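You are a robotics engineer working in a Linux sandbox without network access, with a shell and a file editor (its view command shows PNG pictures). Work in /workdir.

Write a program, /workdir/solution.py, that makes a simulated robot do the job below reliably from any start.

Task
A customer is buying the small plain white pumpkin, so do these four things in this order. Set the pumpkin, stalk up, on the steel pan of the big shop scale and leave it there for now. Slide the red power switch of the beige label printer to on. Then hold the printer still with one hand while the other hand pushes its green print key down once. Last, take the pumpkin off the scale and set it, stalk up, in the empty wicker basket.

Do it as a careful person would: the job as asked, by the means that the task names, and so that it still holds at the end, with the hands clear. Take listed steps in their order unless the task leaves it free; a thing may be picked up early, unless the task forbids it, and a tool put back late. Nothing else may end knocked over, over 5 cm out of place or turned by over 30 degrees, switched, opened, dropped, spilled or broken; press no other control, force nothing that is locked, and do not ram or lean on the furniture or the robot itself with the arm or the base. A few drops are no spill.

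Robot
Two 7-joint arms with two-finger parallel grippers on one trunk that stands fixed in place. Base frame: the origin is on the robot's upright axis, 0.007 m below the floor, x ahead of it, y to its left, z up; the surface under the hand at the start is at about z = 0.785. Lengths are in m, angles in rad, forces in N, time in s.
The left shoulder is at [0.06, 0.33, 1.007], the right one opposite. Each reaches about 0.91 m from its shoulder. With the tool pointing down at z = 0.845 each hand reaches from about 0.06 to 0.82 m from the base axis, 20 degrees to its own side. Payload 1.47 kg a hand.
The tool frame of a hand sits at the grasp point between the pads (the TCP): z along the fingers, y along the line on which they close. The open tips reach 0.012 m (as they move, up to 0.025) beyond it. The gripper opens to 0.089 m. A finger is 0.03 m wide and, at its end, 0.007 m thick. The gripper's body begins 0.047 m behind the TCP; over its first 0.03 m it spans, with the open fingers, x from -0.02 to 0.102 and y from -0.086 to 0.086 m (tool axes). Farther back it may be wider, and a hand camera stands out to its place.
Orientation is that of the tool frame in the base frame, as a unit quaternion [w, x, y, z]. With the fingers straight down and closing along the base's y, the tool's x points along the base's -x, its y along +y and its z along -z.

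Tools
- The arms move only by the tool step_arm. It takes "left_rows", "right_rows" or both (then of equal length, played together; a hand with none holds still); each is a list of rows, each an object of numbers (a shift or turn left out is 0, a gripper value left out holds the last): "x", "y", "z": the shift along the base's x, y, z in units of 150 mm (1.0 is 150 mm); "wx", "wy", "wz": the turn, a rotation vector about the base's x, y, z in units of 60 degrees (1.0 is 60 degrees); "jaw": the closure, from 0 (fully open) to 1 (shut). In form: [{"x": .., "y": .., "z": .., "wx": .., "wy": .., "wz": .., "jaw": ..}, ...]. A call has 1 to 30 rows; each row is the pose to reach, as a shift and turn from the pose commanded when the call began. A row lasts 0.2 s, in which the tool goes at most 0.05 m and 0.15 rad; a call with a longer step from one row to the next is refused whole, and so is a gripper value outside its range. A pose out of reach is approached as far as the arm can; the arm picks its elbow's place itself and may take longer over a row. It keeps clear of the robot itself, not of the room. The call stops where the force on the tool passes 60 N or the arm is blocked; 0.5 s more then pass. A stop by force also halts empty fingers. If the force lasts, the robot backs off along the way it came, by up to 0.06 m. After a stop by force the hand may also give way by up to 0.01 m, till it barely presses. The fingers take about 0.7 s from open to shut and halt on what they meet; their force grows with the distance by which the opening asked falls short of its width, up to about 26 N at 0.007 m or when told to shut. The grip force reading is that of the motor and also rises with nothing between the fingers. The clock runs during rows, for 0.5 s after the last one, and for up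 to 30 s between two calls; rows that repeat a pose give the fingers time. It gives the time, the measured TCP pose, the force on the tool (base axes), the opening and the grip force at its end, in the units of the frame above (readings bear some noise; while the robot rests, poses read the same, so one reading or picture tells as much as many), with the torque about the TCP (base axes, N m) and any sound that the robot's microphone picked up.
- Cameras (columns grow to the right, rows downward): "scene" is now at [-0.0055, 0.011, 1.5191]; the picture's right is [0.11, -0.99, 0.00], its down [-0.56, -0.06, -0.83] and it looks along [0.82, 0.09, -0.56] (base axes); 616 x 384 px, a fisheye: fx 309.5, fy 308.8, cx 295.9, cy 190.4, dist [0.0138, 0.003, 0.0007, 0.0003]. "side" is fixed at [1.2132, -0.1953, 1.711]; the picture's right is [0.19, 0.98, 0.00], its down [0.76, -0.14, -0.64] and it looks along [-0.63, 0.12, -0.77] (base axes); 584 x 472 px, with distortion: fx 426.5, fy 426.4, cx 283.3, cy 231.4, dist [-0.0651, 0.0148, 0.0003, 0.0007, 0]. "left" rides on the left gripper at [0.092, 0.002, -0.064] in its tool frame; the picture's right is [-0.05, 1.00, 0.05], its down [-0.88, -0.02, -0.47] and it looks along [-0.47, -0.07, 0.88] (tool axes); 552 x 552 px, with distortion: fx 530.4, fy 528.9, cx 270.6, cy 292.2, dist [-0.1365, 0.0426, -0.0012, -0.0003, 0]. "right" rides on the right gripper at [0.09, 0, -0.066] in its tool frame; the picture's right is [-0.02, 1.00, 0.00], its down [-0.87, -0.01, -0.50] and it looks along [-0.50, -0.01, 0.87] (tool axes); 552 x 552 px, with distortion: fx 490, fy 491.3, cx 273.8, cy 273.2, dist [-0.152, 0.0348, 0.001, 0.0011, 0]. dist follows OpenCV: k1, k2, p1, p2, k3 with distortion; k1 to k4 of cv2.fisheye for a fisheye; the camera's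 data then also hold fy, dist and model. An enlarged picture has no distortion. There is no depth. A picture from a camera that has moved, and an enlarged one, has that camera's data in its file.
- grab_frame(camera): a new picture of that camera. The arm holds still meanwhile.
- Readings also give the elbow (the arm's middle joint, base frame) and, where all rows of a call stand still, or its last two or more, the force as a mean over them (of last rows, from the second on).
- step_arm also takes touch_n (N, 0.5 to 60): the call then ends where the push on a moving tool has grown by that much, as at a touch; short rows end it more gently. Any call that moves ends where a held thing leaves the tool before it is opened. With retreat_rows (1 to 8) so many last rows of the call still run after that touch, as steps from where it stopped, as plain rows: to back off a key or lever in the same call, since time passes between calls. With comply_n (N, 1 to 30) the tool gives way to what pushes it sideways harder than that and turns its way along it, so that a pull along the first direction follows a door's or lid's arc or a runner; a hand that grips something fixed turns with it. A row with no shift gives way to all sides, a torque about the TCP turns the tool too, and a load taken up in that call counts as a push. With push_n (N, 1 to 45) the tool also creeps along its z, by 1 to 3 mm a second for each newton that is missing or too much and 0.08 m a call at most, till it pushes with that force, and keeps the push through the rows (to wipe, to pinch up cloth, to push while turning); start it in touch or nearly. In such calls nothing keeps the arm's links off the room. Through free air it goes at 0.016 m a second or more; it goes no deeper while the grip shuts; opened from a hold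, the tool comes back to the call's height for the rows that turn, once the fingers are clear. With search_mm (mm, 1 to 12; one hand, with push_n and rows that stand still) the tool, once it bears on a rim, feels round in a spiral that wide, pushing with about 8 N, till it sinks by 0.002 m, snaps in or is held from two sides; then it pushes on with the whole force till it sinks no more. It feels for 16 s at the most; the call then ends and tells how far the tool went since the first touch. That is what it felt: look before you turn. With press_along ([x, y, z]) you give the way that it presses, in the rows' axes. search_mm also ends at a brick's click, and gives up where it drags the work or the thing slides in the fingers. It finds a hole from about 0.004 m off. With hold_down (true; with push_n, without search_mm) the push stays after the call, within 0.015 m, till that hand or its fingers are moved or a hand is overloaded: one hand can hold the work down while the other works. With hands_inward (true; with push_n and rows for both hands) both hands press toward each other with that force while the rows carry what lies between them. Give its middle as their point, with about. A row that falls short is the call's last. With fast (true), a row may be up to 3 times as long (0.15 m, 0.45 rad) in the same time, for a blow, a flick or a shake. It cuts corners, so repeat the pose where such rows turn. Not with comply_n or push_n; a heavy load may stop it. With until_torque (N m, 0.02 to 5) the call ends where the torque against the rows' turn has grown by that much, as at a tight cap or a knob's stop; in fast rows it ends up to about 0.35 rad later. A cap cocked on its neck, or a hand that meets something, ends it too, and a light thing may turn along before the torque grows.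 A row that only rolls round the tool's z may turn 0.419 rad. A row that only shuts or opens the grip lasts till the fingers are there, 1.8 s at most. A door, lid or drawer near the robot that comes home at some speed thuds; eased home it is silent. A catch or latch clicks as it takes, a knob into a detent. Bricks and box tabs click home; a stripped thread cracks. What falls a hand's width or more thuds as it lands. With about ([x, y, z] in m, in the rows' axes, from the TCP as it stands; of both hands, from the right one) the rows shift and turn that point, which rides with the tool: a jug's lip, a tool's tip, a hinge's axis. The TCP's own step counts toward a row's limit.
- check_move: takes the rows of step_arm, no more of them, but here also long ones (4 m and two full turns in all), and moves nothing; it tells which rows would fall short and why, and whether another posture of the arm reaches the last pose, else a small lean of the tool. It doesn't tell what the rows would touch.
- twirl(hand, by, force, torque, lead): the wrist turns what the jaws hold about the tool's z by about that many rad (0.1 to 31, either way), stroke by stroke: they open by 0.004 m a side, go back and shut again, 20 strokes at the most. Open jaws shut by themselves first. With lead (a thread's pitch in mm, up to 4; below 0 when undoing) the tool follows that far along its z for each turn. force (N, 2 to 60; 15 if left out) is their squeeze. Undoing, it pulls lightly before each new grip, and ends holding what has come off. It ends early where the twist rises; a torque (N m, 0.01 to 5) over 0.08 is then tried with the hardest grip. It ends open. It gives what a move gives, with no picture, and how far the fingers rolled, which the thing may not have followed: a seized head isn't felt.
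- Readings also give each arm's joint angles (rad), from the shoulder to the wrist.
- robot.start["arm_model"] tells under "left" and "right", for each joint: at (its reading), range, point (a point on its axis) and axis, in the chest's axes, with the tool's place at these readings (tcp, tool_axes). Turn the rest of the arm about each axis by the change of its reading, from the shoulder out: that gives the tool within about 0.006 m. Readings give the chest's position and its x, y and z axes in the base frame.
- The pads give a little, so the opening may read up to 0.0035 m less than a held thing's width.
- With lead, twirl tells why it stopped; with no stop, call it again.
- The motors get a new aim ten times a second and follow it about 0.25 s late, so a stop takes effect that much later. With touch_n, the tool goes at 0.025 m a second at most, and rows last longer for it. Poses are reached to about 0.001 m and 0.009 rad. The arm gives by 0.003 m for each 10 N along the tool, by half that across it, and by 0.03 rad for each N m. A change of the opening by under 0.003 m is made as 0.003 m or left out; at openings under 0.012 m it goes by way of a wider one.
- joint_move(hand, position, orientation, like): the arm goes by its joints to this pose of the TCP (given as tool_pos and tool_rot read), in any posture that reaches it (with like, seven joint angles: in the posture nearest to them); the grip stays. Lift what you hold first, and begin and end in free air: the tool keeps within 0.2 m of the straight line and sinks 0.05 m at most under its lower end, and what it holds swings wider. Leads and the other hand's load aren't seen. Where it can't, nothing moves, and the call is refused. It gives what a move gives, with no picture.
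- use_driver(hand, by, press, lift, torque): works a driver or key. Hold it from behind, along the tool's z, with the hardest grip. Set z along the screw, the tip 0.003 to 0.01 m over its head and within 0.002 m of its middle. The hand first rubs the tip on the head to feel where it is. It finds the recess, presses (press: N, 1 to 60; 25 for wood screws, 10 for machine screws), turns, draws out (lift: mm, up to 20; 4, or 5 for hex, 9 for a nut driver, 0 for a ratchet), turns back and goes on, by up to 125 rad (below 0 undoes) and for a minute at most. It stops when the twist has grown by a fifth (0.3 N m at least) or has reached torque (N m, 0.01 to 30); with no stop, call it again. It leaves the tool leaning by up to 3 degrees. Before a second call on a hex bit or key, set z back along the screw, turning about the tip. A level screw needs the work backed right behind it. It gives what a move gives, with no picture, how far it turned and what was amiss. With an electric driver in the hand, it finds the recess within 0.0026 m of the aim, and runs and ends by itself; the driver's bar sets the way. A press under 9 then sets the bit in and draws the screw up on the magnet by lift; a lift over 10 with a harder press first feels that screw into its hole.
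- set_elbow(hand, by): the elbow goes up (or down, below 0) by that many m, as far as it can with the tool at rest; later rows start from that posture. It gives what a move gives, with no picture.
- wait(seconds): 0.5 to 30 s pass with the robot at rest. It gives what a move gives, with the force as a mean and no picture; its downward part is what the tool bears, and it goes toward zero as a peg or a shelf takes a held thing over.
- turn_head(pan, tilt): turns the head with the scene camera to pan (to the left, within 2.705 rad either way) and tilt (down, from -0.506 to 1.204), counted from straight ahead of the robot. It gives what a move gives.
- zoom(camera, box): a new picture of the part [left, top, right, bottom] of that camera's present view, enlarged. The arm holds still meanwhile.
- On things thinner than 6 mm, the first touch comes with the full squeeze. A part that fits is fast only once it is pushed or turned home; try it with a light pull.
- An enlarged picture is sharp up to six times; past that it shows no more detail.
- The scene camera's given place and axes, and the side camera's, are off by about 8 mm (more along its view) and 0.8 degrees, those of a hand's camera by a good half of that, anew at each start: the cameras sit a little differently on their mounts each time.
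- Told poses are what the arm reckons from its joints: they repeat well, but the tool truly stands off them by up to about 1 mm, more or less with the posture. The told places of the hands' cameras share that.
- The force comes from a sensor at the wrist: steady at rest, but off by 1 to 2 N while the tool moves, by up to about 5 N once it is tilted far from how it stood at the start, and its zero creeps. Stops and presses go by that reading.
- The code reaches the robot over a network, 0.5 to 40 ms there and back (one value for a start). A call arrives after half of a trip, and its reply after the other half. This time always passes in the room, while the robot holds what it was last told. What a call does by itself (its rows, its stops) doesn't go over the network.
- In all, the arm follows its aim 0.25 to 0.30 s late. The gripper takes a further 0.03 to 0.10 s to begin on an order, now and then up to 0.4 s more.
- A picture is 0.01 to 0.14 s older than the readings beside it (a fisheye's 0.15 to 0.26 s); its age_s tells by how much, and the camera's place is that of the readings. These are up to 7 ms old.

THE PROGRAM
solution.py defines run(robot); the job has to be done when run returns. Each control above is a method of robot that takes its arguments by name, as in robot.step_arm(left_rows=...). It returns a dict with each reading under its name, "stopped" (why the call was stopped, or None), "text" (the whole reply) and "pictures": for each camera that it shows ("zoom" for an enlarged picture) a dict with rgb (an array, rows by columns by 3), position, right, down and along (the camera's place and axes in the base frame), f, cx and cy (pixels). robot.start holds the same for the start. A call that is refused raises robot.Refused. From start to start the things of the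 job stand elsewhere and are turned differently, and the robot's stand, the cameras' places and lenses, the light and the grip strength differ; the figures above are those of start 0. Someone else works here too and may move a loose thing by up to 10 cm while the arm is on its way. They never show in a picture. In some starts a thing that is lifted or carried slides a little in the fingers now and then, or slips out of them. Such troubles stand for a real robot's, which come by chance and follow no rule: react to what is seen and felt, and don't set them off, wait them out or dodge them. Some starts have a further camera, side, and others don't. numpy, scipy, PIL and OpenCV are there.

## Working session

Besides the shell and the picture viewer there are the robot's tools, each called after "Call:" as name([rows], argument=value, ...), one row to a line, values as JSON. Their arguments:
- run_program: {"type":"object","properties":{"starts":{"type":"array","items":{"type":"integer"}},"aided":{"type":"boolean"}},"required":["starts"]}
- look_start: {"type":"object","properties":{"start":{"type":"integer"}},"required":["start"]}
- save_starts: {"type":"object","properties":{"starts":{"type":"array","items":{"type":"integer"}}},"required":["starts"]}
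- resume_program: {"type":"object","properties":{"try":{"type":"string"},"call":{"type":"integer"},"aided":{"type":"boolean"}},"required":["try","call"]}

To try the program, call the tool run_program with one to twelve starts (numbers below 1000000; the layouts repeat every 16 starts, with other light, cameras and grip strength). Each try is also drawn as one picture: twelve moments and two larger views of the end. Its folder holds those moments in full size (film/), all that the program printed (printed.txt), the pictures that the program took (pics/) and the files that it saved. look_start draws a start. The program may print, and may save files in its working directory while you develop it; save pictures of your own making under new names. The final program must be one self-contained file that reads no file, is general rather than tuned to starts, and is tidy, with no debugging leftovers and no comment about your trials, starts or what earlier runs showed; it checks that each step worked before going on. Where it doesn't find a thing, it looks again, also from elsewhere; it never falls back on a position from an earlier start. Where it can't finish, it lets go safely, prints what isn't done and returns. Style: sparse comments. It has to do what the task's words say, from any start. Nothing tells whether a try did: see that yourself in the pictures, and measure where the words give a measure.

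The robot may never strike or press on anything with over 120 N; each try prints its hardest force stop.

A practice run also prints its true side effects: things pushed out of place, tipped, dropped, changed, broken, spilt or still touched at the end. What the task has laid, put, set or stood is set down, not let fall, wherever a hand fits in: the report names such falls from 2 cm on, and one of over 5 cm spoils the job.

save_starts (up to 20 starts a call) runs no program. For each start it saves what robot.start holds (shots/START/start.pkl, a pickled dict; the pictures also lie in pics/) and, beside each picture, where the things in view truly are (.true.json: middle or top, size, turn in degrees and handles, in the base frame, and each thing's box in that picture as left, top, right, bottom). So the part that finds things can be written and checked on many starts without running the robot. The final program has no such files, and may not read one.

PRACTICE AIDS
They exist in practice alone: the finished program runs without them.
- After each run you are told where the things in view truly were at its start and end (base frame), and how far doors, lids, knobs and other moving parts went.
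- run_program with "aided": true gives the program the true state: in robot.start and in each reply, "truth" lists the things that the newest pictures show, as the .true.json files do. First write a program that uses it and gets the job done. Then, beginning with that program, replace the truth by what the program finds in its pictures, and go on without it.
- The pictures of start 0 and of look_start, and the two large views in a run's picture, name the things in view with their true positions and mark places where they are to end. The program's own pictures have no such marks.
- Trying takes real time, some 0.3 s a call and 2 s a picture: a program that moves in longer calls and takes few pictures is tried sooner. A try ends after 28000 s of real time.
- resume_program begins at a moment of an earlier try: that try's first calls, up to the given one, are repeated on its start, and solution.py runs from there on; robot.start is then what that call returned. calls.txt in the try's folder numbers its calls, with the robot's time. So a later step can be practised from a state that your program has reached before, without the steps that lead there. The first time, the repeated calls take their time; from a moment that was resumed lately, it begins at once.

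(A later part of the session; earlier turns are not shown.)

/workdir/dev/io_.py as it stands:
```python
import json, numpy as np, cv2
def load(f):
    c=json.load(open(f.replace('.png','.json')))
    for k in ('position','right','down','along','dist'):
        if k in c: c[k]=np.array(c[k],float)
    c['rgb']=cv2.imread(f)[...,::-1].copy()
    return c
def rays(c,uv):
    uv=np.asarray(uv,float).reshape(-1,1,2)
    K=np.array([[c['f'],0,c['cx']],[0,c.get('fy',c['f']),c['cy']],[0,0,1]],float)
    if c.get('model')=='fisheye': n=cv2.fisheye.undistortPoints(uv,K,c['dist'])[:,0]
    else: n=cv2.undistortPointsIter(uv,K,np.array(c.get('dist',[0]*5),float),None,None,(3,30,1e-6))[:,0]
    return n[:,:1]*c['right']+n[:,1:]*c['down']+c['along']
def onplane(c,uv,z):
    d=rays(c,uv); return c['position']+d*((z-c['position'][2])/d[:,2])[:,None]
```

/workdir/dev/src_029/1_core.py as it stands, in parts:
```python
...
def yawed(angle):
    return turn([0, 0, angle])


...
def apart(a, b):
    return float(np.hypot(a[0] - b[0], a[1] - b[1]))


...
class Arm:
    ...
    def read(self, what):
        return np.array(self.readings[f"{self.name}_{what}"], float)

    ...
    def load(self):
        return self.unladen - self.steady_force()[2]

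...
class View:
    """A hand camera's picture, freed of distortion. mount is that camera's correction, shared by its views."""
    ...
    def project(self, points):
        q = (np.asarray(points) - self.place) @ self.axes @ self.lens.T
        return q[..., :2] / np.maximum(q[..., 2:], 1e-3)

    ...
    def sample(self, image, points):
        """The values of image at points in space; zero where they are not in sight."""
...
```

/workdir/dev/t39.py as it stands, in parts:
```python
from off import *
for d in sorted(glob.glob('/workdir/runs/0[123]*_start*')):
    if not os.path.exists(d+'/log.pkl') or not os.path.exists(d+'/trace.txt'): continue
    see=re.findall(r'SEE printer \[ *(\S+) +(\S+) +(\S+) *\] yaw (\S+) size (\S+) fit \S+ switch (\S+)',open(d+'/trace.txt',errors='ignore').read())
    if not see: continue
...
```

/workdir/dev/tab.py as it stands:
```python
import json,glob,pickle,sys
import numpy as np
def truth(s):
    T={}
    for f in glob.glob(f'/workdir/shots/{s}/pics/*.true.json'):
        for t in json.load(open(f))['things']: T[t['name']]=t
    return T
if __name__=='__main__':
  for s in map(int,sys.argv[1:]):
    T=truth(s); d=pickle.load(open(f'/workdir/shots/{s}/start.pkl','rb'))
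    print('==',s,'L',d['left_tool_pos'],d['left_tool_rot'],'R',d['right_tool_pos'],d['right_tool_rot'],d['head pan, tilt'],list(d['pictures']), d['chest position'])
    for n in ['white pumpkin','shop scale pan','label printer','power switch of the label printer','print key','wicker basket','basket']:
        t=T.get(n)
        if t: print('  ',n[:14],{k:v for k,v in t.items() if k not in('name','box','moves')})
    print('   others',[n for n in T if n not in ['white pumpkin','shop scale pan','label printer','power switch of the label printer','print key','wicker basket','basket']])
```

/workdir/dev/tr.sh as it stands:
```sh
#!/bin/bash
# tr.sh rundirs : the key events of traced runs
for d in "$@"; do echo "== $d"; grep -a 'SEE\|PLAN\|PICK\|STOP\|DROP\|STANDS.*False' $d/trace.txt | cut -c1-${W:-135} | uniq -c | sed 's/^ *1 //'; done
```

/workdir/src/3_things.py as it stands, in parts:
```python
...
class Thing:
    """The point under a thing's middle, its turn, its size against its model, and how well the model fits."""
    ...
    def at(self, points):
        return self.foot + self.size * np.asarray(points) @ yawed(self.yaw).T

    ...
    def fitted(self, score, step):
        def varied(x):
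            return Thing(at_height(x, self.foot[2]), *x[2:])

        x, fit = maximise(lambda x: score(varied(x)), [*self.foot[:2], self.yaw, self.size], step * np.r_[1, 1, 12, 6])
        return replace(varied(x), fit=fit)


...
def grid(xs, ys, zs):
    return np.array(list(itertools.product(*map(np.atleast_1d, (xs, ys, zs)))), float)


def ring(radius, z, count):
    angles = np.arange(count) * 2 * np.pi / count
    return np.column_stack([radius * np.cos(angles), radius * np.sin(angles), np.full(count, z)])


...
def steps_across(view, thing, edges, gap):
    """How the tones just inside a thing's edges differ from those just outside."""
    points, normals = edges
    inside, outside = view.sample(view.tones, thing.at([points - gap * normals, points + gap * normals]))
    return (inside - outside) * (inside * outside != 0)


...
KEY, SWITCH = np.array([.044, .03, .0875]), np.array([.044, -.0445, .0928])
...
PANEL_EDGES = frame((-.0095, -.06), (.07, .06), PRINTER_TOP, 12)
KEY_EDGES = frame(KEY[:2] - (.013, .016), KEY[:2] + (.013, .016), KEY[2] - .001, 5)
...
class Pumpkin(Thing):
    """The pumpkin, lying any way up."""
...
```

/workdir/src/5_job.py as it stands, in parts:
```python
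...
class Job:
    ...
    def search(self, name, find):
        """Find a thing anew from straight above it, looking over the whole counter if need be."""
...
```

Call:
run_program(starts=[43,44,47,48,49,50,51,55])

```text
start 43: the program ran to its end; ended at 413 s after 248 calls; force stops 0; side effects: none; picture: runs/032_start43/film.png
truly, at the start (base frame, m): white pumpkin middle [0.317, -0.251, 0.776], turned 125.0 degrees; shop scale pan top [0.825, -0.246, 0.848], turned -97.0 degrees; power switch of the label printer middle [0.363, 0.05, 0.828], slid to -0.0 (shut 0.0, open 0.016); label printer middle [0.412, 0.012, 0.782], turned -82.0 degrees; print key middle [0.373, -0.023, 0.827], slid to -0.0 (shut 0.0, open 0.004); basket top [0.434, 0.288, 0.753], turned -97.0 degrees; lid of the label printer middle [0.462, 0.02, 0.823], turned to -0.0 degrees (shut 0.0, open 105.0); wicker basket middle [0.434, 0.288, 0.804], turned -97.0 degrees; order card middle [0.574, -0.088, 0.746], turned -108.0 degrees; shop scale tare button middle [0.66, -0.285, 0.808], slid to -0.0 (shut 0.0, open 0.002)
truly, at the end (base frame, m): white pumpkin middle [0.424, 0.284, 0.784], turned 158.0 degrees; shop scale pan top [0.825, -0.246, 0.848], turned -97.0 degrees; power switch of the label printer middle [0.364, 0.03, 0.828], slid to 0.0156 (shut 0.0, open 0.016); label printer middle [0.412, 0.009, 0.782], turned -81.0 degrees; print key middle [0.374, -0.027, 0.827], slid to -0.0 (shut 0.0, open 0.004); basket top [0.434, 0.288, 0.753], turned -97.0 degrees; acorn squash middle [0.409, 0.621, 0.794], turned -52.0 degrees
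truly, parts that move: power switch of the label printer slides from 0 (shut) to 16 (open) mm: -0 at the start, -0 to 15.6 on the way, 15.6 at the end; print key slides from 0 (shut) to 4 (open) mm: -0 at the start, -0 to 3.9 on the way, -0 at the end; lid of the label printer turns from 0 (shut) to 105 (open) degrees: -0 at the start, -0 to -0 on the way, -0 at the end; shop scale tare button slides from 0 (shut) to 2 (open) mm: -0 at the start, -0 to -0 on the way, -0 at the end; lid of the ink pad turns from 0 (shut) to 180 (open) degrees: 180 at the start, 180 to 180 on the way, 180 at the end
Done.

start 44: the program ran to its end; ended at 439 s after 266 calls; force stops 0; side effects: none; picture: runs/032_start44/film.png
truly, at the start (base frame, m): white pumpkin middle [0.497, -0.185, 0.74], turned -99.0 degrees; shop scale pan top [0.833, -0.112, 0.809], turned -84.0 degrees; power switch of the label printer middle [0.298, 0.005, 0.79], slid to 0.0 (shut 0.0, open 0.015); label printer middle [0.355, -0.01, 0.746], turned -60.0 degrees; print key middle [0.333, -0.056, 0.789], slid to -0.0 (shut 0.0, open 0.004); basket top [0.349, 0.305, 0.718], turned -84.0 degrees; lid of the label printer middle [0.398, 0.014, 0.785], turned to -0.0 degrees (shut 0.0, open 105.0); rubber stamp middle [0.528, 0.212, 0.747], turned -19.0 degrees; wicker basket middle [0.349, 0.305, 0.767], turned -84.0 degrees; ink pad middle [0.588, 0.113, 0.717], turned -116.0 degrees; sponge middle [0.637, 0.319, 0.726]; order card middle [0.563, -0.018, 0.711], turned -95.0 degrees; lid of the ink pad middle [0.65, 0.084, 0.712], turned to 180.0 degrees (shut 0.0, open 180.0); enamel mug middle [0.581, 0.436, 0.748], turned 17.0 degrees
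truly, at the end (base frame, m): white pumpkin middle [0.349, 0.308, 0.747], turned -9.0 degrees; shop scale pan top [0.833, -0.112, 0.809], turned -84.0 degrees; power switch of the label printer middle [0.307, -0.014, 0.79], slid to 0.015 (shut 0.0, open 0.015); label printer middle [0.357, -0.015, 0.746], turned -58.0 degrees; print key middle [0.336, -0.061, 0.789], slid to -0.0 (shut 0.0, open 0.004); basket top [0.349, 0.305, 0.718], turned -84.0 degrees; lid middle [0.585, 0.648, 0.81], turned -140.0 degrees
truly, parts that move: power switch of the label printer slides from 0 (shut) to 15 (open) mm: 0 at the start, 0 to 15 on the way, 15 at the end; print key slides from 0 (shut) to 4 (open) mm: -0 at the start, -0 to 3.8 on the way, -0 at the end; lid of the label printer turns from 0 (shut) to 105 (open) degrees: -0 at the start, -0 to -0 on the way, -0 at the end; lid of the ink pad turns from 0 (shut) to 180 (open) degrees: 180 at the start, 180 to 180 on the way, 180 at the end; shop scale tare button slides from 0 (shut) to 2 (open) mm: -0 at the start, -0 to -0 on the way, -0 at the end
Done.

start 47: the program ran to its end; ended at 414 s after 262 calls; force stops 0; side effects: none; picture: runs/032_start47/film.png
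truly, at the start (base frame, m): white pumpkin middle [0.346, -0.253, 0.824], turned 23.0 degrees; shop scale pan top [0.819, -0.215, 0.9], turned -92.0 degrees; power switch of the label printer middle [0.439, 0.026, 0.878], slid to 0.0 (shut 0.0, open 0.017); label printer middle [0.401, -0.027, 0.83], turned -171.0 degrees; print key middle [0.363, 0.014, 0.877], slid to -0.0 (shut 0.0, open 0.004); basket top [0.355, 0.313, 0.799], turned -92.0 degrees; lid of the label printer middle [0.409, -0.08, 0.874], turned to -0.0 degrees (shut 0.0, open 105.0); wicker basket middle [0.355, 0.313, 0.853], turned -92.0 degrees; rubber stamp middle [0.528, 0.209, 0.832], turned -60.0 degrees; ink pad middle [0.595, 0.122, 0.798], turned -142.0 degrees; order card middle [0.539, -0.071, 0.792], turned -103.0 degrees; shop scale tare button middle [0.648, -0.271, 0.858], slid to -0.0 (shut 0.0, open 0.002); sponge middle [0.63, 0.295, 0.808]
truly, at the end (base frame, m): white pumpkin middle [0.379, 0.31, 0.832], turned -141.0 degrees; shop scale pan top [0.819, -0.215, 0.9], turned -92.0 degrees; power switch of the label printer middle [0.422, 0.024, 0.878], slid to 0.0166 (shut 0.0, open 0.017); label printer middle [0.4, -0.027, 0.83], turned -170.0 degrees; print key middle [0.361, 0.013, 0.877], slid to -0.0 (shut 0.0, open 0.004); basket top [0.355, 0.313, 0.799], turned -92.0 degrees; flask cup middle [0.556, -0.56, 1.031], turned -104.0 degrees; vacuum flask middle [0.556, -0.56, 0.922], turned -104.0 degrees; lid middle [0.59, 0.653, 0.901], turned -94.0 degrees
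truly, parts that move: power switch of the label printer slides from 0 (shut) to 17 (open) mm: 0 at the start, 0 to 16.6 on the way, 16.6 at the end; print key slides from 0 (shut) to 4 (open) mm: -0 at the start, -0 to 4.1 on the way, -0 at the end; lid of the label printer turns from 0 (shut) to 105 (open) degrees: -0 at the start, -0 to -0 on the way, -0 at the end; shop scale tare button slides from 0 (shut) to 2 (open) mm: -0 at the start, -0 to -0 on the way, -0 at the end; lid of the ink pad turns from 0 (shut) to 180 (open) degrees: 180 at the start, 180 to 180 on the way, 180 at the end
Done.

start 48: the program ran to its end; ended at 412 s after 251 calls; force stops 0; side effects: none; picture: runs/032_start48/film.png
truly, at the start (base frame, m): white pumpkin middle [0.413, -0.33, 0.818], turned -29.0 degrees; shop scale pan top [0.831, -0.178, 0.893], turned -90.0 degrees; power switch of the label printer middle [0.428, -0.141, 0.872], slid to 0.0 (shut 0.0, open 0.016); label printer middle [0.38, -0.098, 0.824], turned 93.0 degrees; print key middle [0.423, -0.065, 0.871], slid to -0.0 (shut 0.0, open 0.004); basket top [0.335, 0.287, 0.794], turned 90.0 degrees; lid of the label printer middle [0.326, -0.101, 0.867], turned to -0.0 degrees (shut 0.0, open 105.0); wicker basket middle [0.335, 0.287, 0.847], turned 90.0 degrees; order card middle [0.548, -0.047, 0.786], turned -101.0 degrees; shop scale tare button middle [0.664, -0.24, 0.851], slid to -0.0 (shut 0.0, open 0.002); ink pad middle [0.574, 0.108, 0.793], turned -132.0 degrees
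truly, at the end (base frame, m): white pumpkin middle [0.311, 0.289, 0.826], turned -29.0 degrees; shop scale pan top [0.831, -0.178, 0.893], turned -90.0 degrees; power switch of the label printer middle [0.427, -0.124, 0.872], slid to 0.0164 (shut 0.0, open 0.016); label printer middle [0.38, -0.097, 0.824], turned 94.0 degrees; print key middle [0.423, -0.063, 0.871], slid to -0.0 (shut 0.0, open 0.004); basket top [0.335, 0.287, 0.794], turned 90.0 degrees; acorn squash middle [0.396, -0.552, 0.837], turned -54.0 degrees; lid middle [0.605, 0.661, 0.894], turned -90.0 degrees
truly, parts that move: power switch of the label printer slides from 0 (shut) to 16 (open) mm: 0 at the start, 0 to 16.4 on the way, 16.4 at the end; print key slides from 0 (shut) to 4 (open) mm: -0 at the start, -0 to 4.1 on the way, -0 at the end; lid of the label printer turns from 0 (shut) to 105 (open) degrees: -0 at the start, -0 to -0 on the way, -0 at the end; shop scale tare button slides from 0 (shut) to 2 (open) mm: -0 at the start, -0 to -0 on the way, -0 at the end; lid of the ink pad turns from 0 (shut) to 180 (open) degrees: 180 at the start, 180 to 180 on the way, 180 at the end
Done.

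start 49: the program ran to its end; ended at 483 s after 293 calls; force stops 0; side effects: none; picture: runs/032_start49/film.png
truly, at the start (base frame, m): white pumpkin middle [0.515, -0.358, 0.741], turned -121.0 degrees; shop scale pan top [0.84, -0.03, 0.81], turned -84.0 degrees; power switch of the label printer middle [0.432, 0.083, 0.791], slid to -0.0 (shut 0.0, open 0.015); label printer middle [0.375, 0.1, 0.747], turned 119.0 degrees; print key middle [0.398, 0.145, 0.79], slid to -0.0 (shut 0.0, open 0.004); basket top [0.334, 0.401, 0.719], turned -84.0 degrees; lid of the label printer middle [0.332, 0.076, 0.787], turned to -0.0 degrees (shut 0.0, open 105.0); wicker basket middle [0.334, 0.401, 0.768], turned -84.0 degrees; rubber stamp middle [0.51, 0.363, 0.748], turned -56.0 degrees; ink pad middle [0.572, 0.242, 0.718], turned -79.0 degrees; shop scale tare button middle [0.693, -0.102, 0.772], slid to -0.0 (shut 0.0, open 0.002); flask cup middle [0.589, -0.533, 0.929], turned 104.0 degrees; lid of the ink pad middle [0.639, 0.255, 0.713], turned to 180.0 degrees (shut 0.0, open 180.0); order card middle [0.571, 0.065, 0.712], turned -95.0 degrees; sponge middle [0.62, 0.399, 0.727]; striped squash middle [0.72, -0.304, 0.748], turned -113.0 degrees
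truly, at the end (base frame, m): white pumpkin middle [0.327, 0.395, 0.749], turned -27.0 degrees; shop scale pan top [0.84, -0.03, 0.81], turned -84.0 degrees; power switch of the label printer middle [0.43, 0.096, 0.791], slid to 0.015 (shut 0.0, open 0.015); label printer middle [0.38, 0.099, 0.747], turned 120.0 degrees; print key middle [0.402, 0.144, 0.79], slid to -0.0 (shut 0.0, open 0.004); basket top [0.334, 0.401, 0.719], turned -84.0 degrees; flask cup middle [0.589, -0.533, 0.929], turned 104.0 degrees; lid middle [0.584, 0.715, 0.811], turned -31.0 degrees; vacuum flask middle [0.589, -0.533, 0.83], turned 104.0 degrees
truly, parts that move: power switch of the label printer slides from 0 (shut) to 15 (open) mm: -0 at the start, -0 to 15 on the way, 15 at the end; print key slides from 0 (shut) to 4 (open) mm: -0 at the start, -0 to 3.8 on the way, -0 at the end; lid of the label printer turns from 0 (shut) to 105 (open) degrees: -0 at the start, -0 to -0 on the way, -0 at the end; shop scale tare button slides from 0 (shut) to 2 (open) mm: -0 at the start, -0 to -0 on the way, -0 at the end; lid of the ink pad turns from 0 (shut) to 180 (open) degrees: 180 at the start, 180 to 180 on the way, 180 at the end
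Done.

start 50: the program ran to its end; ended at 1078 s after 629 calls; force stops 0; side effects: none; picture: runs/032_start50/film.png
truly, at the start (base frame, m): white pumpkin middle [0.458, -0.196, 0.754], turned 92.0 degrees; shop scale pan top [0.777, -0.153, 0.825], turned -89.0 degrees; power switch of the label printer middle [0.235, -0.104, 0.805], slid to 0.0 (shut 0.0, open 0.015); label printer middle [0.275, -0.15, 0.76], turned -94.0 degrees; print key middle [0.23, -0.176, 0.804], slid to -0.0 (shut 0.0, open 0.004); basket top [0.287, 0.234, 0.731], turned -92.0 degrees; lid of the label printer middle [0.325, -0.153, 0.801], turned to -0.0 degrees (shut 0.0, open 105.0); wicker basket middle [0.287, 0.234, 0.781], turned -92.0 degrees
truly, at the end (base frame, m): white pumpkin middle [0.739, -0.151, 0.855], turned 113.0 degrees; shop scale pan top [0.777, -0.153, 0.825], turned -89.0 degrees; label printer middle [0.275, -0.15, 0.76], turned -94.0 degrees; print key middle [0.23, -0.176, 0.804], slid to -0.0 (shut 0.0, open 0.004); basket top [0.287, 0.234, 0.731], turned -92.0 degrees; lid middle [0.558, 0.634, 0.826], turned -89.0 degrees; seed tub middle [0.558, 0.634, 0.775], turned -89.0 degrees
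truly, parts that move: power switch of the label printer slides from 0 (shut) to 15 (open) mm: 0 at the start, 0 to 0 on the way, 0 at the end; print key slides from 0 (shut) to 4 (open) mm: -0 at the start, -0 to -0 on the way, -0 at the end; lid of the label printer turns from 0 (shut) to 105 (open) degrees: -0 at the start, -0 to -0 on the way, -0 at the end; shop scale tare button slides from 0 (shut) to 2 (open) mm: -0 at the start, -0 to -0 on the way, -0 at the end; lid of the ink pad turns from 0 (shut) to 180 (open) degrees: 180 at the start, 180 to 180 on the way, 180 at the end
Held up: the switch doesn't go to on.
Held up: the switch doesn't go to on.
Held up: the switch doesn't go to on.
Held up: the switch doesn't go to on.
Not done: switching the printer on, pushing the print key, setting the pumpkin in the basket.

start 51: the program ran to its end; ended at 636 s after 383 calls; force stops 0; side effects: none; picture: runs/032_start51/film.png
truly, at the start (base frame, m): white pumpkin middle [0.333, -0.284, 0.744], turned -2.0 degrees; shop scale pan top [0.789, -0.222, 0.813], turned -92.0 degrees; power switch of the label printer middle [0.286, -0.118, 0.794], slid to -0.0 (shut 0.0, open 0.015); label printer middle [0.329, -0.16, 0.749], turned -89.0 degrees; print key middle [0.288, -0.189, 0.793], slid to -0.0 (shut 0.0, open 0.004); basket top [0.351, 0.297, 0.721], turned 88.0 degrees; lid of the label printer middle [0.379, -0.159, 0.79], turned to -0.0 degrees (shut 0.0, open 105.0); ink pad middle [0.526, 0.044, 0.721], turned -135.0 degrees; rubber stamp middle [0.538, 0.16, 0.751], turned -79.0 degrees; wicker basket middle [0.351, 0.297, 0.771], turned 88.0 degrees; lid of the ink pad middle [0.574, -0.005, 0.716], turned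 to 179.9 degrees (shut 0.0, open 180.0); order card middle [0.533, -0.09, 0.714], turned -103.0 degrees; full label roll middle [0.662, 0.034, 0.742], turned -110.0 degrees
truly, at the end (base frame, m): white pumpkin middle [0.352, 0.294, 0.751], turned -132.0 degrees; shop scale pan top [0.789, -0.222, 0.813], turned -92.0 degrees; power switch of the label printer middle [0.287, -0.134, 0.794], slid to 0.0152 (shut 0.0, open 0.015); label printer middle [0.33, -0.16, 0.749], turned -89.0 degrees; print key middle [0.288, -0.189, 0.793], slid to -0.0 (shut 0.0, open 0.004); basket top [0.351, 0.298, 0.721], turned 87.0 degrees; lid middle [0.561, 0.597, 0.815], turned -95.0 degrees
truly, parts that move: power switch of the label printer slides from 0 (shut) to 15 (open) mm: -0 at the start, -0 to 15.2 on the way, 15.2 at the end; print key slides from 0 (shut) to 4 (open) mm: -0 at the start, -0 to 3.8 on the way, -0 at the end; lid of the label printer turns from 0 (shut) to 105 (open) degrees: -0 at the start, -0 to -0 on the way, -0 at the end; lid of the ink pad turns from 0 (shut) to 180 (open) degrees: 179.9 at the start, 179.9 to 179.9 on the way, 179.9 at the end; shop scale tare button slides from 0 (shut) to 2 (open) mm: -0 at the start, -0 to -0 on the way, -0 at the end
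Held up: the basket is no longer where it was.
Done.

start 55: the program ran to its end; ended at 425 s after 259 calls; force stops 0; side effects: none; picture: runs/032_start55/film.png
truly, at the start (base frame, m): white pumpkin middle [0.395, -0.332, 0.812], turned -131.0 degrees; shop scale pan top [0.827, 0.018, 0.887], turned -90.0 degrees; power switch of the label printer middle [0.298, -0.034, 0.866], slid to 0.0 (shut 0.0, open 0.016); label printer middle [0.322, -0.094, 0.818], turned -113.0 degrees; print key middle [0.268, -0.104, 0.865], slid to -0.0 (shut 0.0, open 0.004); basket top [0.332, 0.392, 0.788], turned -87.0 degrees; lid of the label printer middle [0.371, -0.115, 0.861], turned to -0.0 degrees (shut 0.0, open 105.0); flask cup middle [0.515, -0.466, 1.017], turned 174.0 degrees; order card middle [0.545, 0.15, 0.78], turned -101.0 degrees; wicker basket middle [0.332, 0.392, 0.841], turned -87.0 degrees; vacuum flask middle [0.515, -0.466, 0.909], turned 174.0 degrees; lid middle [0.287, -0.528, 0.888], turned -80.0 degrees; ink pad middle [0.579, 0.289, 0.787], turned -49.0 degrees; shop scale tare button middle [0.66, -0.044, 0.845], slid to -0.0 (shut 0.0, open 0.002)
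truly, at the end (base frame, m): white pumpkin middle [0.307, 0.392, 0.82], turned -24.0 degrees; shop scale pan top [0.827, 0.018, 0.887], turned -90.0 degrees; power switch of the label printer middle [0.292, -0.049, 0.866], slid to 0.0164 (shut 0.0, open 0.016); label printer middle [0.322, -0.094, 0.818], turned -113.0 degrees; print key middle [0.268, -0.104, 0.865], slid to -0.0 (shut 0.0, open 0.004); basket top [0.332, 0.392, 0.788], turned -87.0 degrees; flask cup middle [0.515, -0.466, 1.017], turned 174.0 degrees; lid middle [0.287, -0.528, 0.888], turned -80.0 degrees; seed tub middle [0.287, -0.528, 0.834], turned -80.0 degrees; vacuum flask middle [0.515, -0.466, 0.909], turned 174.0 degrees
truly, parts that move: power switch of the label printer slides from 0 (shut) to 16 (open) mm: 0 at the start, 0 to 16.4 on the way, 16.4 at the end; print key slides from 0 (shut) to 4 (open) mm: -0 at the start, -0 to 4.1 on the way, -0 at the end; lid of the label printer turns from 0 (shut) to 105 (open) degrees: -0 at the start, -0 to -0 on the way, -0 at the end; shop scale tare button slides from 0 (shut) to 2 (open) mm: -0 at the start, -0 to -0 on the way, -0 at the end; lid of the ink pad turns from 0 (shut) to 180 (open) degrees: 180 at the start, 180 to 180 on the way, 180 at the end
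Done.
```

```bash
cd /workdir; W=150 dev/tr.sh runs/032_start50 | head -24; W=150 dev/tr.sh runs/032_start51; grep -a -n -A22 -m1 'SEE printer' runs/032_start50/trace.txt | cut -c1-170
```

```text
== runs/032_start50
SEE pumpkin [ 0.4605 -0.1971  0.7243] t0 yaw 92 size 0.964 fit 1.00
PLAN right lean 0 tilt 10 grasp [ 0.4635 -0.1978  0.7383] side 1 to [ 0.7432 -0.1512  0.8403] endtilt 10 top 0.887
PICK True lean 0 tilt 10 side 1 size 0.964 w/s 0.0859 off(tool) [  1.7   0.4 -11.6] grip 21.2
 130.6 r carry<bring_pumpkin 22  p [ 0.5102 -0.1897  0.8209] F [0.1 0.  0.5] w 0.0 oF [-0.  0.  0.] j3 0.9  STOP stopped in row 6 (right hand): the he
SEE pumpkin [ 0.4786 -0.1983  0.7243] t0 yaw 99 size 0.963 fit 1.00
SEE pumpkin [ 0.4786 -0.1982  0.7243] t0 yaw 99 size 0.964 fit 0.99
PLAN right lean 0 tilt 18 grasp [ 0.4834 -0.1988  0.7399] side 1 to [ 0.7449 -0.1513  0.842 ] endtilt 18 top 0.891
PICK True lean 0 tilt 18 side 1 size 0.964 w/s 0.0859 off(tool) [  4.    0.  -12.4] grip 21.7
SEE pumpkin [ 0.7413 -0.1508  0.8241] t0 yaw 113 size 0.964 fit 0.99
SEE printer [ 0.2742 -0.1502  0.7243] yaw -93.6 size 0.958 fit 1.83 switch 0.015625000000000555
STANDS right False fit 0.19 [ 0.0003 -0.0005 -0.    ]
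SEE printer [ 0.2744 -0.1502  0.7243] yaw -93.6 size 0.959 fit 1.83 switch 0.015625000000000555
STANDS right False fit 0.23 [ 0.0001 -0.0005  0.0004]
SEE printer [ 0.2744 -0.1502  0.7243] yaw -93.6 size 0.958 fit 1.83 switch 0.03125000000000057
STANDS right False fit 0.24 [-0.0005 -0.     -0.0009]
SEE printer [ 0.2745 -0.1504  0.7243] yaw -93.5 size 0.959 fit 1.83 switch 5.421010862427522e-16
STANDS right False fit 0.24 [ 0.001  -0.0006  0.0003]
SEE printer [ 0.2744 -0.1501  0.7243] yaw -93.6 size 0.959 fit 1.82 switch 0.015625000000000555
STANDS right False fit 0.25 [-0.0006 -0.0013  0.0015]
SEE printer [ 0.2742 -0.1504  0.7243] yaw -93.6 size 0.958 fit 1.83 switch 0.015625000000000555
SEE printer [ 0.2741 -0.1508  0.7247] yaw -93.6 size 0.958 fit 1.82 switch 0.015625000000000555
STANDS right False fit 0.19 [0.0007 0.0001 0.0005]
SEE printer [ 0.2742 -0.1507  0.7247] yaw -93.6 size 0.958 fit 1.82 switch 0.015625000000000555
== runs/032_start51
SEE pumpkin [ 0.3318 -0.2866  0.7158] t0 yaw -2 size 0.944 fit 1.00
PLAN right lean 10 tilt 10 grasp [ 0.33   -0.2861  0.736 ] side 1 to [ 0.7526 -0.2188  0.8353] endtilt 10 top 0.880
PICK True lean 10 tilt 10 side 1 size 0.944 w/s 0.0864 off(tool) [-0.6  2.2 -8.8] grip 26.4
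SEE pumpkin [ 0.7509 -0.2185  0.8143] t0 yaw 165 size 0.944 fit 0.96
SEE printer [ 0.3292 -0.1595  0.7158] yaw -88.4 size 0.939 fit 1.76 switch 0.015625000000000555
SEE printer [ 0.3292 -0.1598  0.7158] yaw -88.4 size 0.939 fit 1.76 switch 0.9843750000000013
SEE printer [ 0.3293 -0.1599  0.7158] yaw -88.4 size 0.940 fit 1.76 switch 0.9843750000000013
SEE pumpkin [ 0.7507 -0.2185  0.8148] t0 yaw 165 size 0.944 fit 0.95
PLAN right lean 0 tilt 10 grasp [ 0.7523 -0.2158  0.8287] side 1 to [0.3481 0.3003 0.7382] endtilt 10 top 0.889
PICK True lean 0 tilt 10 side 1 size 0.944 w/s 0.0860 off(tool) [  2.5   0.4 -11.1] grip 27.1
SEE pumpkin [0.3471 0.2986 0.7226] t0 yaw -133 size 0.944 fit 0.96
SEE pumpkin [0.348  0.2986 0.7227] t0 yaw -133 size 0.944 fit 0.96
PLAN right lean 0 tilt 10 grasp [0.3463 0.3012 0.7366] side 1 to [0.3479 0.2999 0.7382] endtilt 10 top 0.813
PICK True lean 0 tilt 10 side 1 size 0.944 w/s 0.0860 off(tool) [  1.5  -0.1 -11.6] grip 27.3
SEE pumpkin [0.3488 0.2962 0.7226] t0 yaw -132 size 0.944 fit 0.90
97:SEE printer [ 0.2742 -0.1502  0.7243] yaw -93.6 size 0.958 fit 1.83 switch 0.015625000000000555
98- 253.9 r jaw<work_printer 2  p [ 0.2689 -0.1953  0.8962] F [1.9 1.7 1.5] w 0.0 oF [-0. -0.  0.] j3 0.4  
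99- 255.5 l jaw<work_printer 2  p [0.3201 0.6799 1.1439] F [ 0.1 -0.2  0.3] w 0.0 oF [2. 2. 2.] j3 -0.0  
100- 260.8 r follow_route<travel 22  p [ 0.3823 -0.2307  0.8939] F [-0.5 -0.6 -0.6] w 0.0 oF [-0. -0.  1.] j3 1.3  
101- 263.1 r follow_route<travel 9  p [ 0.2658 -0.2337  0.8927] F [0.2 0.1 0.1] w 0.0 oF [-1. -1.  0.] j3 1.1  
102- 263.9 r follow_route<travel 1  p [ 0.2661 -0.2333  0.8922] F [0.  0.1 0.1] w 0.0 oF [-1. -0.  0.] j3 1.1  
103-STANDS right False fit 0.19 [ 0.0003 -0.0005 -0.    ]
104- 271.4 r follow_route<travel 22  p [ 0.3829 -0.213   0.8962] F [0.9 0.7 0.7] w 0.0 oF [-0. -0. -0.] j3 0.9  
105- 273.8 r follow_route<travel 9  p [ 0.2681 -0.1962  0.8962] F [1.9 1.8 1.6] w 0.0 oF [-0. -0.  1.] j3 0.3  
106- 274.6 r follow_route<travel 1  p [ 0.2681 -0.1961  0.8963] F [1.8 1.7 1.6] w 0.0 oF [-0. -0.  1.] j3 0.3  
107- 276.4 r jaw<look_down 2  p [ 0.2678 -0.1961  0.8965] F [1.8 1.7 1.5] w 0.0888 oF [-1. -0.  1.] j3 0.3  
108-SEE printer [ 0.2744 -0.1502  0.7243] yaw -93.6 size 0.959 fit 1.83 switch 0.015625000000000555
109- 279.5 r jaw<work_printer 2  p [ 0.2679 -0.1961  0.8965] F [1.8 1.8 1.6] w 0.0 oF [-0. -0.  1.] j3 0.3  
110- 280.5 l jaw<work_printer 2  p [0.3201 0.6799 1.1439] F [-0.3 -0.1  0.6] w 0.0 oF [2. 2. 2.] j3 -0.0  
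111- 285.8 r follow_route<travel 22  p [ 0.3817 -0.2277  0.8943] F [-0.7 -0.5 -0.6] w 0.0 oF [-0. -0.  1.] j3 1.3  
112- 288.1 r follow_route<travel 9  p [ 0.2668 -0.2329  0.8926] F [0.5 0.  0.2] w 0.0 oF [-0. -0.  0.] j3 1.1  
113- 288.9 r follow_route<travel 1  p [ 0.2658 -0.2334  0.8919] F [0.3 0.2 0.3] w 0.0 oF [-0. -0.  0.] j3 1.1  
114-STANDS right False fit 0.23 [ 0.0001 -0.0005  0.0004]
115- 295.7 r follow_route<travel 22  p [ 0.3826 -0.2153  0.8958] F [1.  0.6 0.3] w 0.0 oF [-0. -0.  1.] j3 0.9  
116- 298.1 r follow_route<travel 9  p [ 0.2683 -0.1963  0.8965] F [1.4 1.8 1.5] w 0.0 oF [-0. -0.  0.] j3 0.3  
117- 298.8 r follow_route<travel 1  p [ 0.2685 -0.1962  0.8965] F [1.9 1.9 1.5] w 0.0 oF [-0. -0.  0.] j3 0.3  
118- 300.4 r jaw<look_down 2  p [ 0.2683 -0.1964  0.896 ] F [1.6 1.8 1.5] w 0.0888 oF [-0.  0.  1.] j3 0.3  
119-SEE printer [ 0.2744 -0.1502  0.7243] yaw -93.6 size 0.958 fit 1.83 switch 0.03125000000000057
```

```bash
cd /workdir/dev && cat > t40.py <<'E'
from off import *
ims=[]
d='/workdir/runs/032_start50'; L=pickle.load(open(d+'/log.pkl','rb'))
pr=Thing(np.array([.2742,-.1502,.7243]),np.radians(-93.6)-1.571,.958)
for i,(n,p,r) in enumerate(L['looks']):
    if 'printer_stands' in r['tag']:
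        v=View(p,L['mounts'][n=='left']); im=v.rgb[...,::-1].copy()
        for q in v.project(pr.at(np.vstack([PANEL_EDGES[0],KEY_EDGES[0]]))): cv2.circle(im,tuple(np.int32(q)),2,(0,0,255),-1)
        ims.append(im); break
d='/workdir/runs/032_start51'; L=pickle.load(open(d+'/log.pkl','rb'))
for i,(n,p,r) in enumerate(L['looks']):
    if r['tag']=='search/look_down' and apart(p['position'],(.347,.2986))<.06:
        v=View(p,L['mounts'][n=='left']); im=v.rgb[...,::-1].copy(); P=Pumpkin(np.array([0.3471,0.2986,0.7226]),size=.944)
        patches = ring(.08, 0, 12)[:, None] + grid(*[np.linspace(-.008, .008, 9)] * 2, 0)
        light = v.sample(v.tones, P.at(patches))[..., 0]; print(i,n,np.round(abs(np.diff(light)).mean(1),3))
        if len(ims)<2: ims.append(im)
cv2.imwrite('m.png',np.hstack(ims))
E
python3 t40.py; cd ..; grep -ah STANDS runs/03[2]*/trace.txt runs/02*/trace.txt runs/019*/trace.txt | awk '{print $5}' | sort -n | uniq -c | head -30 | tr '\n' ' '
```

```text
28 left [0.076 0.063 0.093 0.088 0.066 0.07  0.078 0.07  0.073 0.087 0.071 0.082]
45 left [0.076 0.071 0.102 0.088 0.06  0.076 0.07  0.076 0.072 0.079 0.078 0.089]
47 left [0.08  0.078 0.095 0.088 0.064 0.069 0.077 0.074 0.07  0.087 0.071 0.077]
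      2 0.19       1 0.20       1 0.22       7 0.23       5 0.24       4 0.25       1 0.47       1 0.56       1 0.59       1 0.63       1 0.68       1 0.88       1 1.03       1 1.08       1 1.15       1 1.23       1 1.26       1 1.33       1 1.35       2 1.36       1 1.37       1 1.40       1 1.41       3 1.42       1 1.44       1 1.51       2 1.54       1 1.55       1 1.56       1 1.57 
```

View /workdir/dev/m.png

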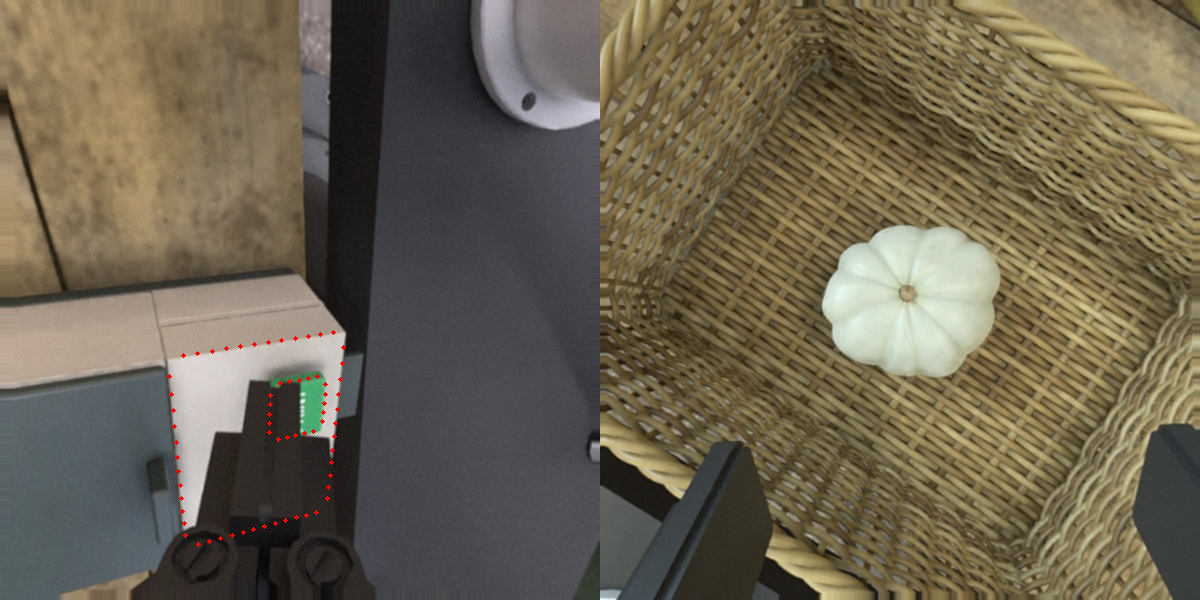

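```bash
cd /workdir/dev && cat > t41.py <<'E'
from off import *
rng=np.random.default_rng(0)
def agreeing(view,thing):
    s=np.r_[steps_across(view, thing, PANEL_EDGES, .002) @ [1, 0, -1], steps_across(view, thing, KEY_EDGES, .002) @ [-.5, -1, 0]]
    return (s>.08).sum()/max(np.count_nonzero(s),1), np.count_nonzero(s)
T=[];F=[];Wk={}
for d in sorted(glob.glob('/workdir/runs/0[123]*_start*')):
    if not os.path.exists(d+'/log.pkl') or not os.path.exists(d+'/trace.txt') or int(d[14:17])<19: continue
    txt=open(d+'/trace.txt',errors='ignore').read(); L=pickle.load(open(d+'/log.pkl','rb'))
    looks=[l for l in L['looks'] if 'printer_stands' in l[2]['tag']]; k=0; pr=None
    for line in txt.split('\n'):
        m=re.match(r'SEE printer \[ *(\S+) +(\S+) +(\S+) *\] yaw (\S+) size (\S+)',line)
        if m: x,y,z,yaw,s=map(float,m.groups()); pr=Thing(np.array([x,y,z]),np.radians(yaw)-1.571,s)
        if line.startswith('STANDS') and k<min(4,len(looks)):
            n,p,r=looks[k]; k+=1; v=View(p,L['mounts'][n=='left'])
            for j in range(7):
                q=pr if j==0 else replace(pr,foot=pr.foot+yawed(rng.uniform(0,6.3))[:,0]*rng.uniform(.015,.1),yaw=pr.yaw+rng.normal()*.1*(j%2))
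                now=q.fitted(partial(printer_score,v,.003),.001)
                (F if j else T).append((now.fit,*agreeing(v,now),apart(now.at(KEY),q.at(KEY))))
    for m in re.finditer(r'SEE pumpkin \[ *(\S+) +(\S+) +(\S+) *\].* size (\S+)',txt):
        x,y,z,s=map(float,m.groups()); P=Pumpkin(np.array([x,y,z]),size=s); h=z-L['counter']
        for n,p,r in L['looks']:
            if r['tag']=='search/look_down' and apart(p['position'],(x,y))<.04 and (d,r['clock']) not in Wk and abs(p['position'][2]-z-.28)<.07:
                v=View(p,L['mounts'][n=='left']); patches = ring(.08, 0, 12)[:, None] + grid(*[np.linspace(-.008, .008, 9)] * 2, 0)
                light = v.sample(v.tones, P.at(patches))[..., 0]
                Wk[d,r['clock']]=('pan' if h>.05 else 'basket' if h>.003 else 'counter',np.percentile(abs(np.diff(light)).mean(1), 25))
T=np.array(T);F=np.array(F)
print('true',len(T)); print(np.round(T[np.argsort(T[:,1])[:8]],3)); print('max shift',T[:,3].max())
near=F[F[:,3]<.008]; print('false',len(F),'near',len(near),'old pass',(near[:,0]>.3).sum(),[(t,(near[:,1]>t).sum()) for t in (.5,.6,.65,.7,.75)])
for k in ('pan','counter','basket'): print(k,np.round(np.percentile([v for n,v in Wk.values() if n==k],[0,10,50,90,100]),3))
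E
python3 t41.py
```

```text
true 76
[[ 0.678  0.515 68.     0.005]
 [ 0.789  0.588 68.     0.002]
 [ 0.742  0.603 68.     0.   ]
 [ 0.862  0.618 68.     0.002]
 [ 0.793  0.618 68.     0.003]
 [ 1.082  0.632 68.     0.002]
 [ 1.156  0.662 68.     0.002]
 [ 1.097  0.691 68.     0.002]]
max shift 0.0053433408647622135
false 456 near 403 old pass 84 [(0.5, np.int64(4)), (0.6, np.int64(0)), (0.65, np.int64(0)), (0.7, np.int64(0)), (0.75, np.int64(0))]
pan [0.003 0.005 0.01  0.035 0.047]
counter [0.007 0.021 0.025 0.033 0.05 ]
basket [0.008 0.023 0.061 0.084 0.099]
```

```bash
cd /workdir/dev && cat > t42.py <<'E'
from off import *
W=[]
for d in sorted(glob.glob('/workdir/runs/0[123]*_start*')):
    if not os.path.exists(d+'/log.pkl') or not os.path.exists(d+'/trace.txt') or int(d[14:17])<16: continue
    txt=open(d+'/trace.txt',errors='ignore').read(); L=pickle.load(open(d+'/log.pkl','rb'))
    b=re.search(r'basket \[ *(\S+) +(\S+) *\]',txt)
    if not b: continue
    b=list(map(float,b.groups())); done=set()
    for m in re.finditer(r'SEE pumpkin \[ *(\S+) +(\S+) +(\S+) *\].* size (\S+)',txt):
        x,y,z,s=map(float,m.groups()); P=Pumpkin(np.array([x,y,z]),size=s); h=z-L['counter']
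        for n,p,r in L['looks']:
            if r['tag'].endswith('look_down') and apart(p['position'],(x,y))<.04 and r['clock'] not in done and abs(p['position'][2]-z-.28)<.07 and h<.05:
                v=View(p,L['mounts'][n=='left']); patches = ring(.08, 0, 12)[:, None] + grid(*[np.linspace(-.008, .008, 9)] * 2, 0)
                light = v.sample(v.tones, P.at(patches))[..., 0]; done.add(r['clock'])
                W.append((apart(b,(x,y))<.09,np.percentile(abs(np.diff(light)).mean(1), 25),np.percentile(light.std(1),25),d[14:]))
for k in (0,1):
    for c in (1,2): print(k,c,np.round(sorted(w[c] for w in W if w[0]==k),3)[-12 if not k else 0:][:30])
E
python3 t42.py; cd ..; W=110 dev/tr.sh runs/032_start4[3479] | grep -v 'SEE printer'
```

```text
0 1 [0.035 0.035 0.035 0.038 0.039 0.039 0.04  0.042 0.042 0.045 0.05  0.081]
0 2 [0.079 0.081 0.081 0.083 0.084 0.087 0.089 0.095 0.102 0.103 0.115 0.156]
1 1 [0.061 0.062 0.063 0.063 0.064 0.065 0.067 0.069 0.07  0.07  0.071 0.071 0.072 0.072 0.072 0.073 0.073 0.074 0.074 0.076 0.076 0.076 0.076 0.076 0.077 0.077 0.077 0.078 0.078 0.08 ]
1 2 [0.139 0.149 0.15  0.157 0.157 0.158 0.159 0.16  0.163 0.164 0.165 0.165 0.168 0.168 0.17  0.171 0.171 0.172 0.173 0.174 0.175 0.176 0.176 0.176 0.176 0.178 0.179 0.179 0.179 0.183]
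== runs/032_start43
SEE pumpkin [ 0.3199 -0.2502  0.7459] t0 yaw 125 size 0.973 fit 1.00
PLAN right lean -20 tilt 19 grasp [ 0.3148 -0.2509  0.7744] side 1 to [ 0.7849 -0.2352  0.8778] endtilt 19 top
PICK True lean -20 tilt 19 side 1 size 0.973 w/s 0.0873 off(tool) [ 0.  -4.8 -9.8] grip 27.9
SEE pumpkin [ 0.7847 -0.2388  0.848 ] t0 yaw 51 size 0.973 fit 1.00
SEE pumpkin [ 0.7845 -0.2386  0.8481] t0 yaw 51 size 0.973 fit 0.95
PLAN right lean -10 tilt 20 grasp [ 0.7855 -0.2377  0.8725] side 1 to [0.4326 0.2897 0.779 ] endtilt 20 top 0.
PICK True lean -10 tilt 20 side 1 size 0.973 w/s 0.0862 off(tool) [  4.   -2.3 -10.7] grip 27.6
SEE pumpkin [0.4266 0.286  0.7547] t0 yaw 158 size 0.973 fit 0.89
== runs/032_start44
SEE pumpkin [ 0.494  -0.1852  0.7102] t0 yaw -99 size 0.942 fit 1.00
PLAN right lean 10 tilt 20 grasp [ 0.4989 -0.1862  0.7345] side -1 to [ 0.8035 -0.1479  0.8338] endtilt 20 top
PICK True lean 10 tilt 20 side -1 size 0.942 w/s 0.0858 off(tool) [  3.7  -2.5 -11.2] grip 27.9
SEE pumpkin [ 0.7978 -0.1491  0.8077] t0 yaw -84 size 0.942 fit 1.00
SEE pumpkin [ 0.7979 -0.1488  0.8077] t0 yaw -84 size 0.942 fit 1.00
PLAN right lean 10 tilt 20 grasp [ 0.8028 -0.1485  0.832 ] side -1 to [0.3481 0.3102 0.743 ] endtilt 20 top 0.
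PICK True lean 10 tilt 20 side -1 size 0.942 w/s 0.0858 off(tool) [  2.7  -2.2 -11.4] grip 27.8
SEE pumpkin [0.3473 0.3039 0.7175] t0 yaw -9 size 0.942 fit 0.89
== runs/032_start47
SEE pumpkin [ 0.3459 -0.2563  0.7906] t0 yaw 23 size 1.039 fit 1.00
PLAN right lean 26 tilt 27 grasp [ 0.3474 -0.2591  0.8258] side 1 to [ 0.8156 -0.2096  0.9348] endtilt 27 top 
PICK True lean 26 tilt 27 side 1 size 1.039 w/s 0.0839 off(tool) [ 2.   5.5 -9.5] grip 27.5
SEE pumpkin [ 0.8144 -0.2112  0.8991] t0 yaw 173 size 1.039 fit 0.97
SEE pumpkin [ 0.8145 -0.2114  0.8992] t0 yaw 173 size 1.039 fit 0.95
PLAN right lean 26 tilt 27 grasp [ 0.8146 -0.2082  0.9344] side 1 to [0.3784 0.3162 0.835 ] endtilt 27 top 0.9
PICK True lean 26 tilt 27 side 1 size 1.039 w/s 0.0837 off(tool) [ 1.8  5.2 -9.7] grip 28.3
SEE pumpkin [0.3784 0.3137 0.7987] t0 yaw -141 size 1.039 fit 0.96
== runs/032_start49
SEE pumpkin [ 0.513  -0.3556  0.7111] t0 yaw -122 size 0.942 fit 1.00
PLAN right lean 10 tilt 28 grasp [ 0.5163 -0.3578  0.737 ] side -1 to [ 0.8133 -0.0663  0.8363] endtilt 28 top
PICK True lean 10 tilt 28 side -1 size 0.942 w/s 0.0859 off(tool) [  5.6  -1.9 -10.2] grip 26.9
SEE pumpkin [ 0.7989 -0.0646  0.8092] t0 yaw -73 size 0.942 fit 0.93
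SEE pumpkin [ 0.7988 -0.0647  0.8092] t0 yaw -73 size 0.942 fit 0.97
PLAN right lean 10 tilt 28 grasp [ 0.8026 -0.0638  0.8351] side -1 to [0.3349 0.4043 0.7453] endtilt 28 top 0.
PICK True lean 10 tilt 28 side -1 size 0.942 w/s 0.0859 off(tool) [  5.8  -1.4 -10.6] grip 27.5
SEE pumpkin [0.3242 0.3923 0.7177] t0 yaw -27 size 0.942 fit 0.86
```

```bash
cd /workdir && grep -a -n -A32 -m1 'PICK' runs/032_start49/trace.txt | cut -c1-140 | sed 's/ oF.*//' | grep -v steady_force
```

```text
39:PICK True lean 10 tilt 28 side -1 size 0.942 w/s 0.0859 off(tool) [  5.6  -1.9 -10.2] grip 26.9
40- 147.0 r carry<bring_pumpkin 4  p [ 0.516  -0.3567  0.7726] F [-0.1 -0.3 -2.9] w 0.0809
41- 147.8 r carry<bring_pumpkin 1  p [ 0.5166 -0.358   0.7717] F [ 0.1 -0.3 -2.2] w 0.0809
42- 152.9 r carry<bring_pumpkin 22  p [ 0.7092 -0.1694  0.8665] F [-0.1  0.  -2.4] w 0.0809
43- 156.2 r carry<bring_pumpkin 12  p [ 0.8128 -0.0667  0.8817] F [-0.3  0.1 -2.3] w 0.0809
44- 157.4 r carry<bring_pumpkin 3 {'touch_n': 5} p [ 0.8133 -0.0663  0.8708] F [-0.2  0.3 -2. ] w 0.0809
47- 165.0 r set_down<landed 22 {'touch_n': 2} p [ 0.8136 -0.0662  0.8486] F [-0.5  0.3 -1.8] w 0.0809
48- 165.8 r set_down<landed 1  p [ 0.8139 -0.0663  0.8486] F [-0.1 -0.1 -1.1] w 0.0809
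50- 167.9 r set_down<landed 1  p [ 0.8136 -0.0663  0.8486] F [-1.2 -0.7  2.4] w 0.0809
52- 170.9 r jaw<release 2  p [ 0.8134 -0.0663  0.8486] F [-0.1  0.1 -0.2] w 0.0887
53- 172.0 r release<carry 3  p [ 0.8133 -0.0676  0.8543] F [-0.4  0.1 -0.4] w 0.0887
55- 175.4 r release<carry 3  p [ 0.8135 -0.0687  0.8617] F [-0.3  0.1 -0.2] w 0.0887
57- 177.9 r release<carry 3  p [ 0.813  -0.0699  0.8702] F [-0.2  0.2 -0.3] w 0.0887
59- 182.0 r release<carry 11  p [ 0.779  -0.0806  0.9362] F [ 0.1  0.5 -0.2] w 0.0887
60- 183.1 r follow_route<park 1  p [ 0.7786 -0.0805  0.9561] F [-0.3  0.2  0. ] w 0.0887
61- 188.1 r follow_route<park 22  p [ 0.419  -0.5509  1.0893] F [ 0.2  0.3 -0.3] w 0.0887
62- 189.9 r follow_route<park 6  p [ 0.3196 -0.6807  1.1316] F [0.3 0.3 0. ] w 0.0887
63- 190.7 r follow_route<park 1  p [ 0.3197 -0.6799  1.1304] F [ 0.1  0.  -0.1] w 0.0887
64- 200.2 r follow_route<travel 22  p [ 0.6787 -0.2055  1.0152] F [ 0.2  0.3 -0.5] w 0.0887
65- 202.8 r follow_route<travel 6  p [ 0.7774 -0.0768  0.9848] F [-0.1  0.1 -0.3] w 0.0887
66- 203.6 r follow_route<travel 1  p [ 0.7775 -0.0771  0.9846] F [ 0.1  0.2 -0.4] w 0.0887
67-SEE pumpkin [ 0.7989 -0.0646  0.8092] t0 yaw -73 size 0.942 fit 0.93
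68- 209.2 r follow_route<travel 18  p [0.3498 0.0707 0.8841] F [-0.2  0.3 -0.3] w 0.0887
69- 210.8 r follow_route<travel 1  p [0.3511 0.0702 0.8841] F [ 0.   0.4 -0.1] w 0.0887
70- 216.3 r follow_route<park 22  p [ 0.3273 -0.4991  1.072 ] F [ 0.3  0.3 -0.3] w 0.0887
71- 218.3 r follow_route<park 7  p [ 0.3199 -0.6798  1.1311] F [ 0.   0.  -0.2] w 0.0887
```

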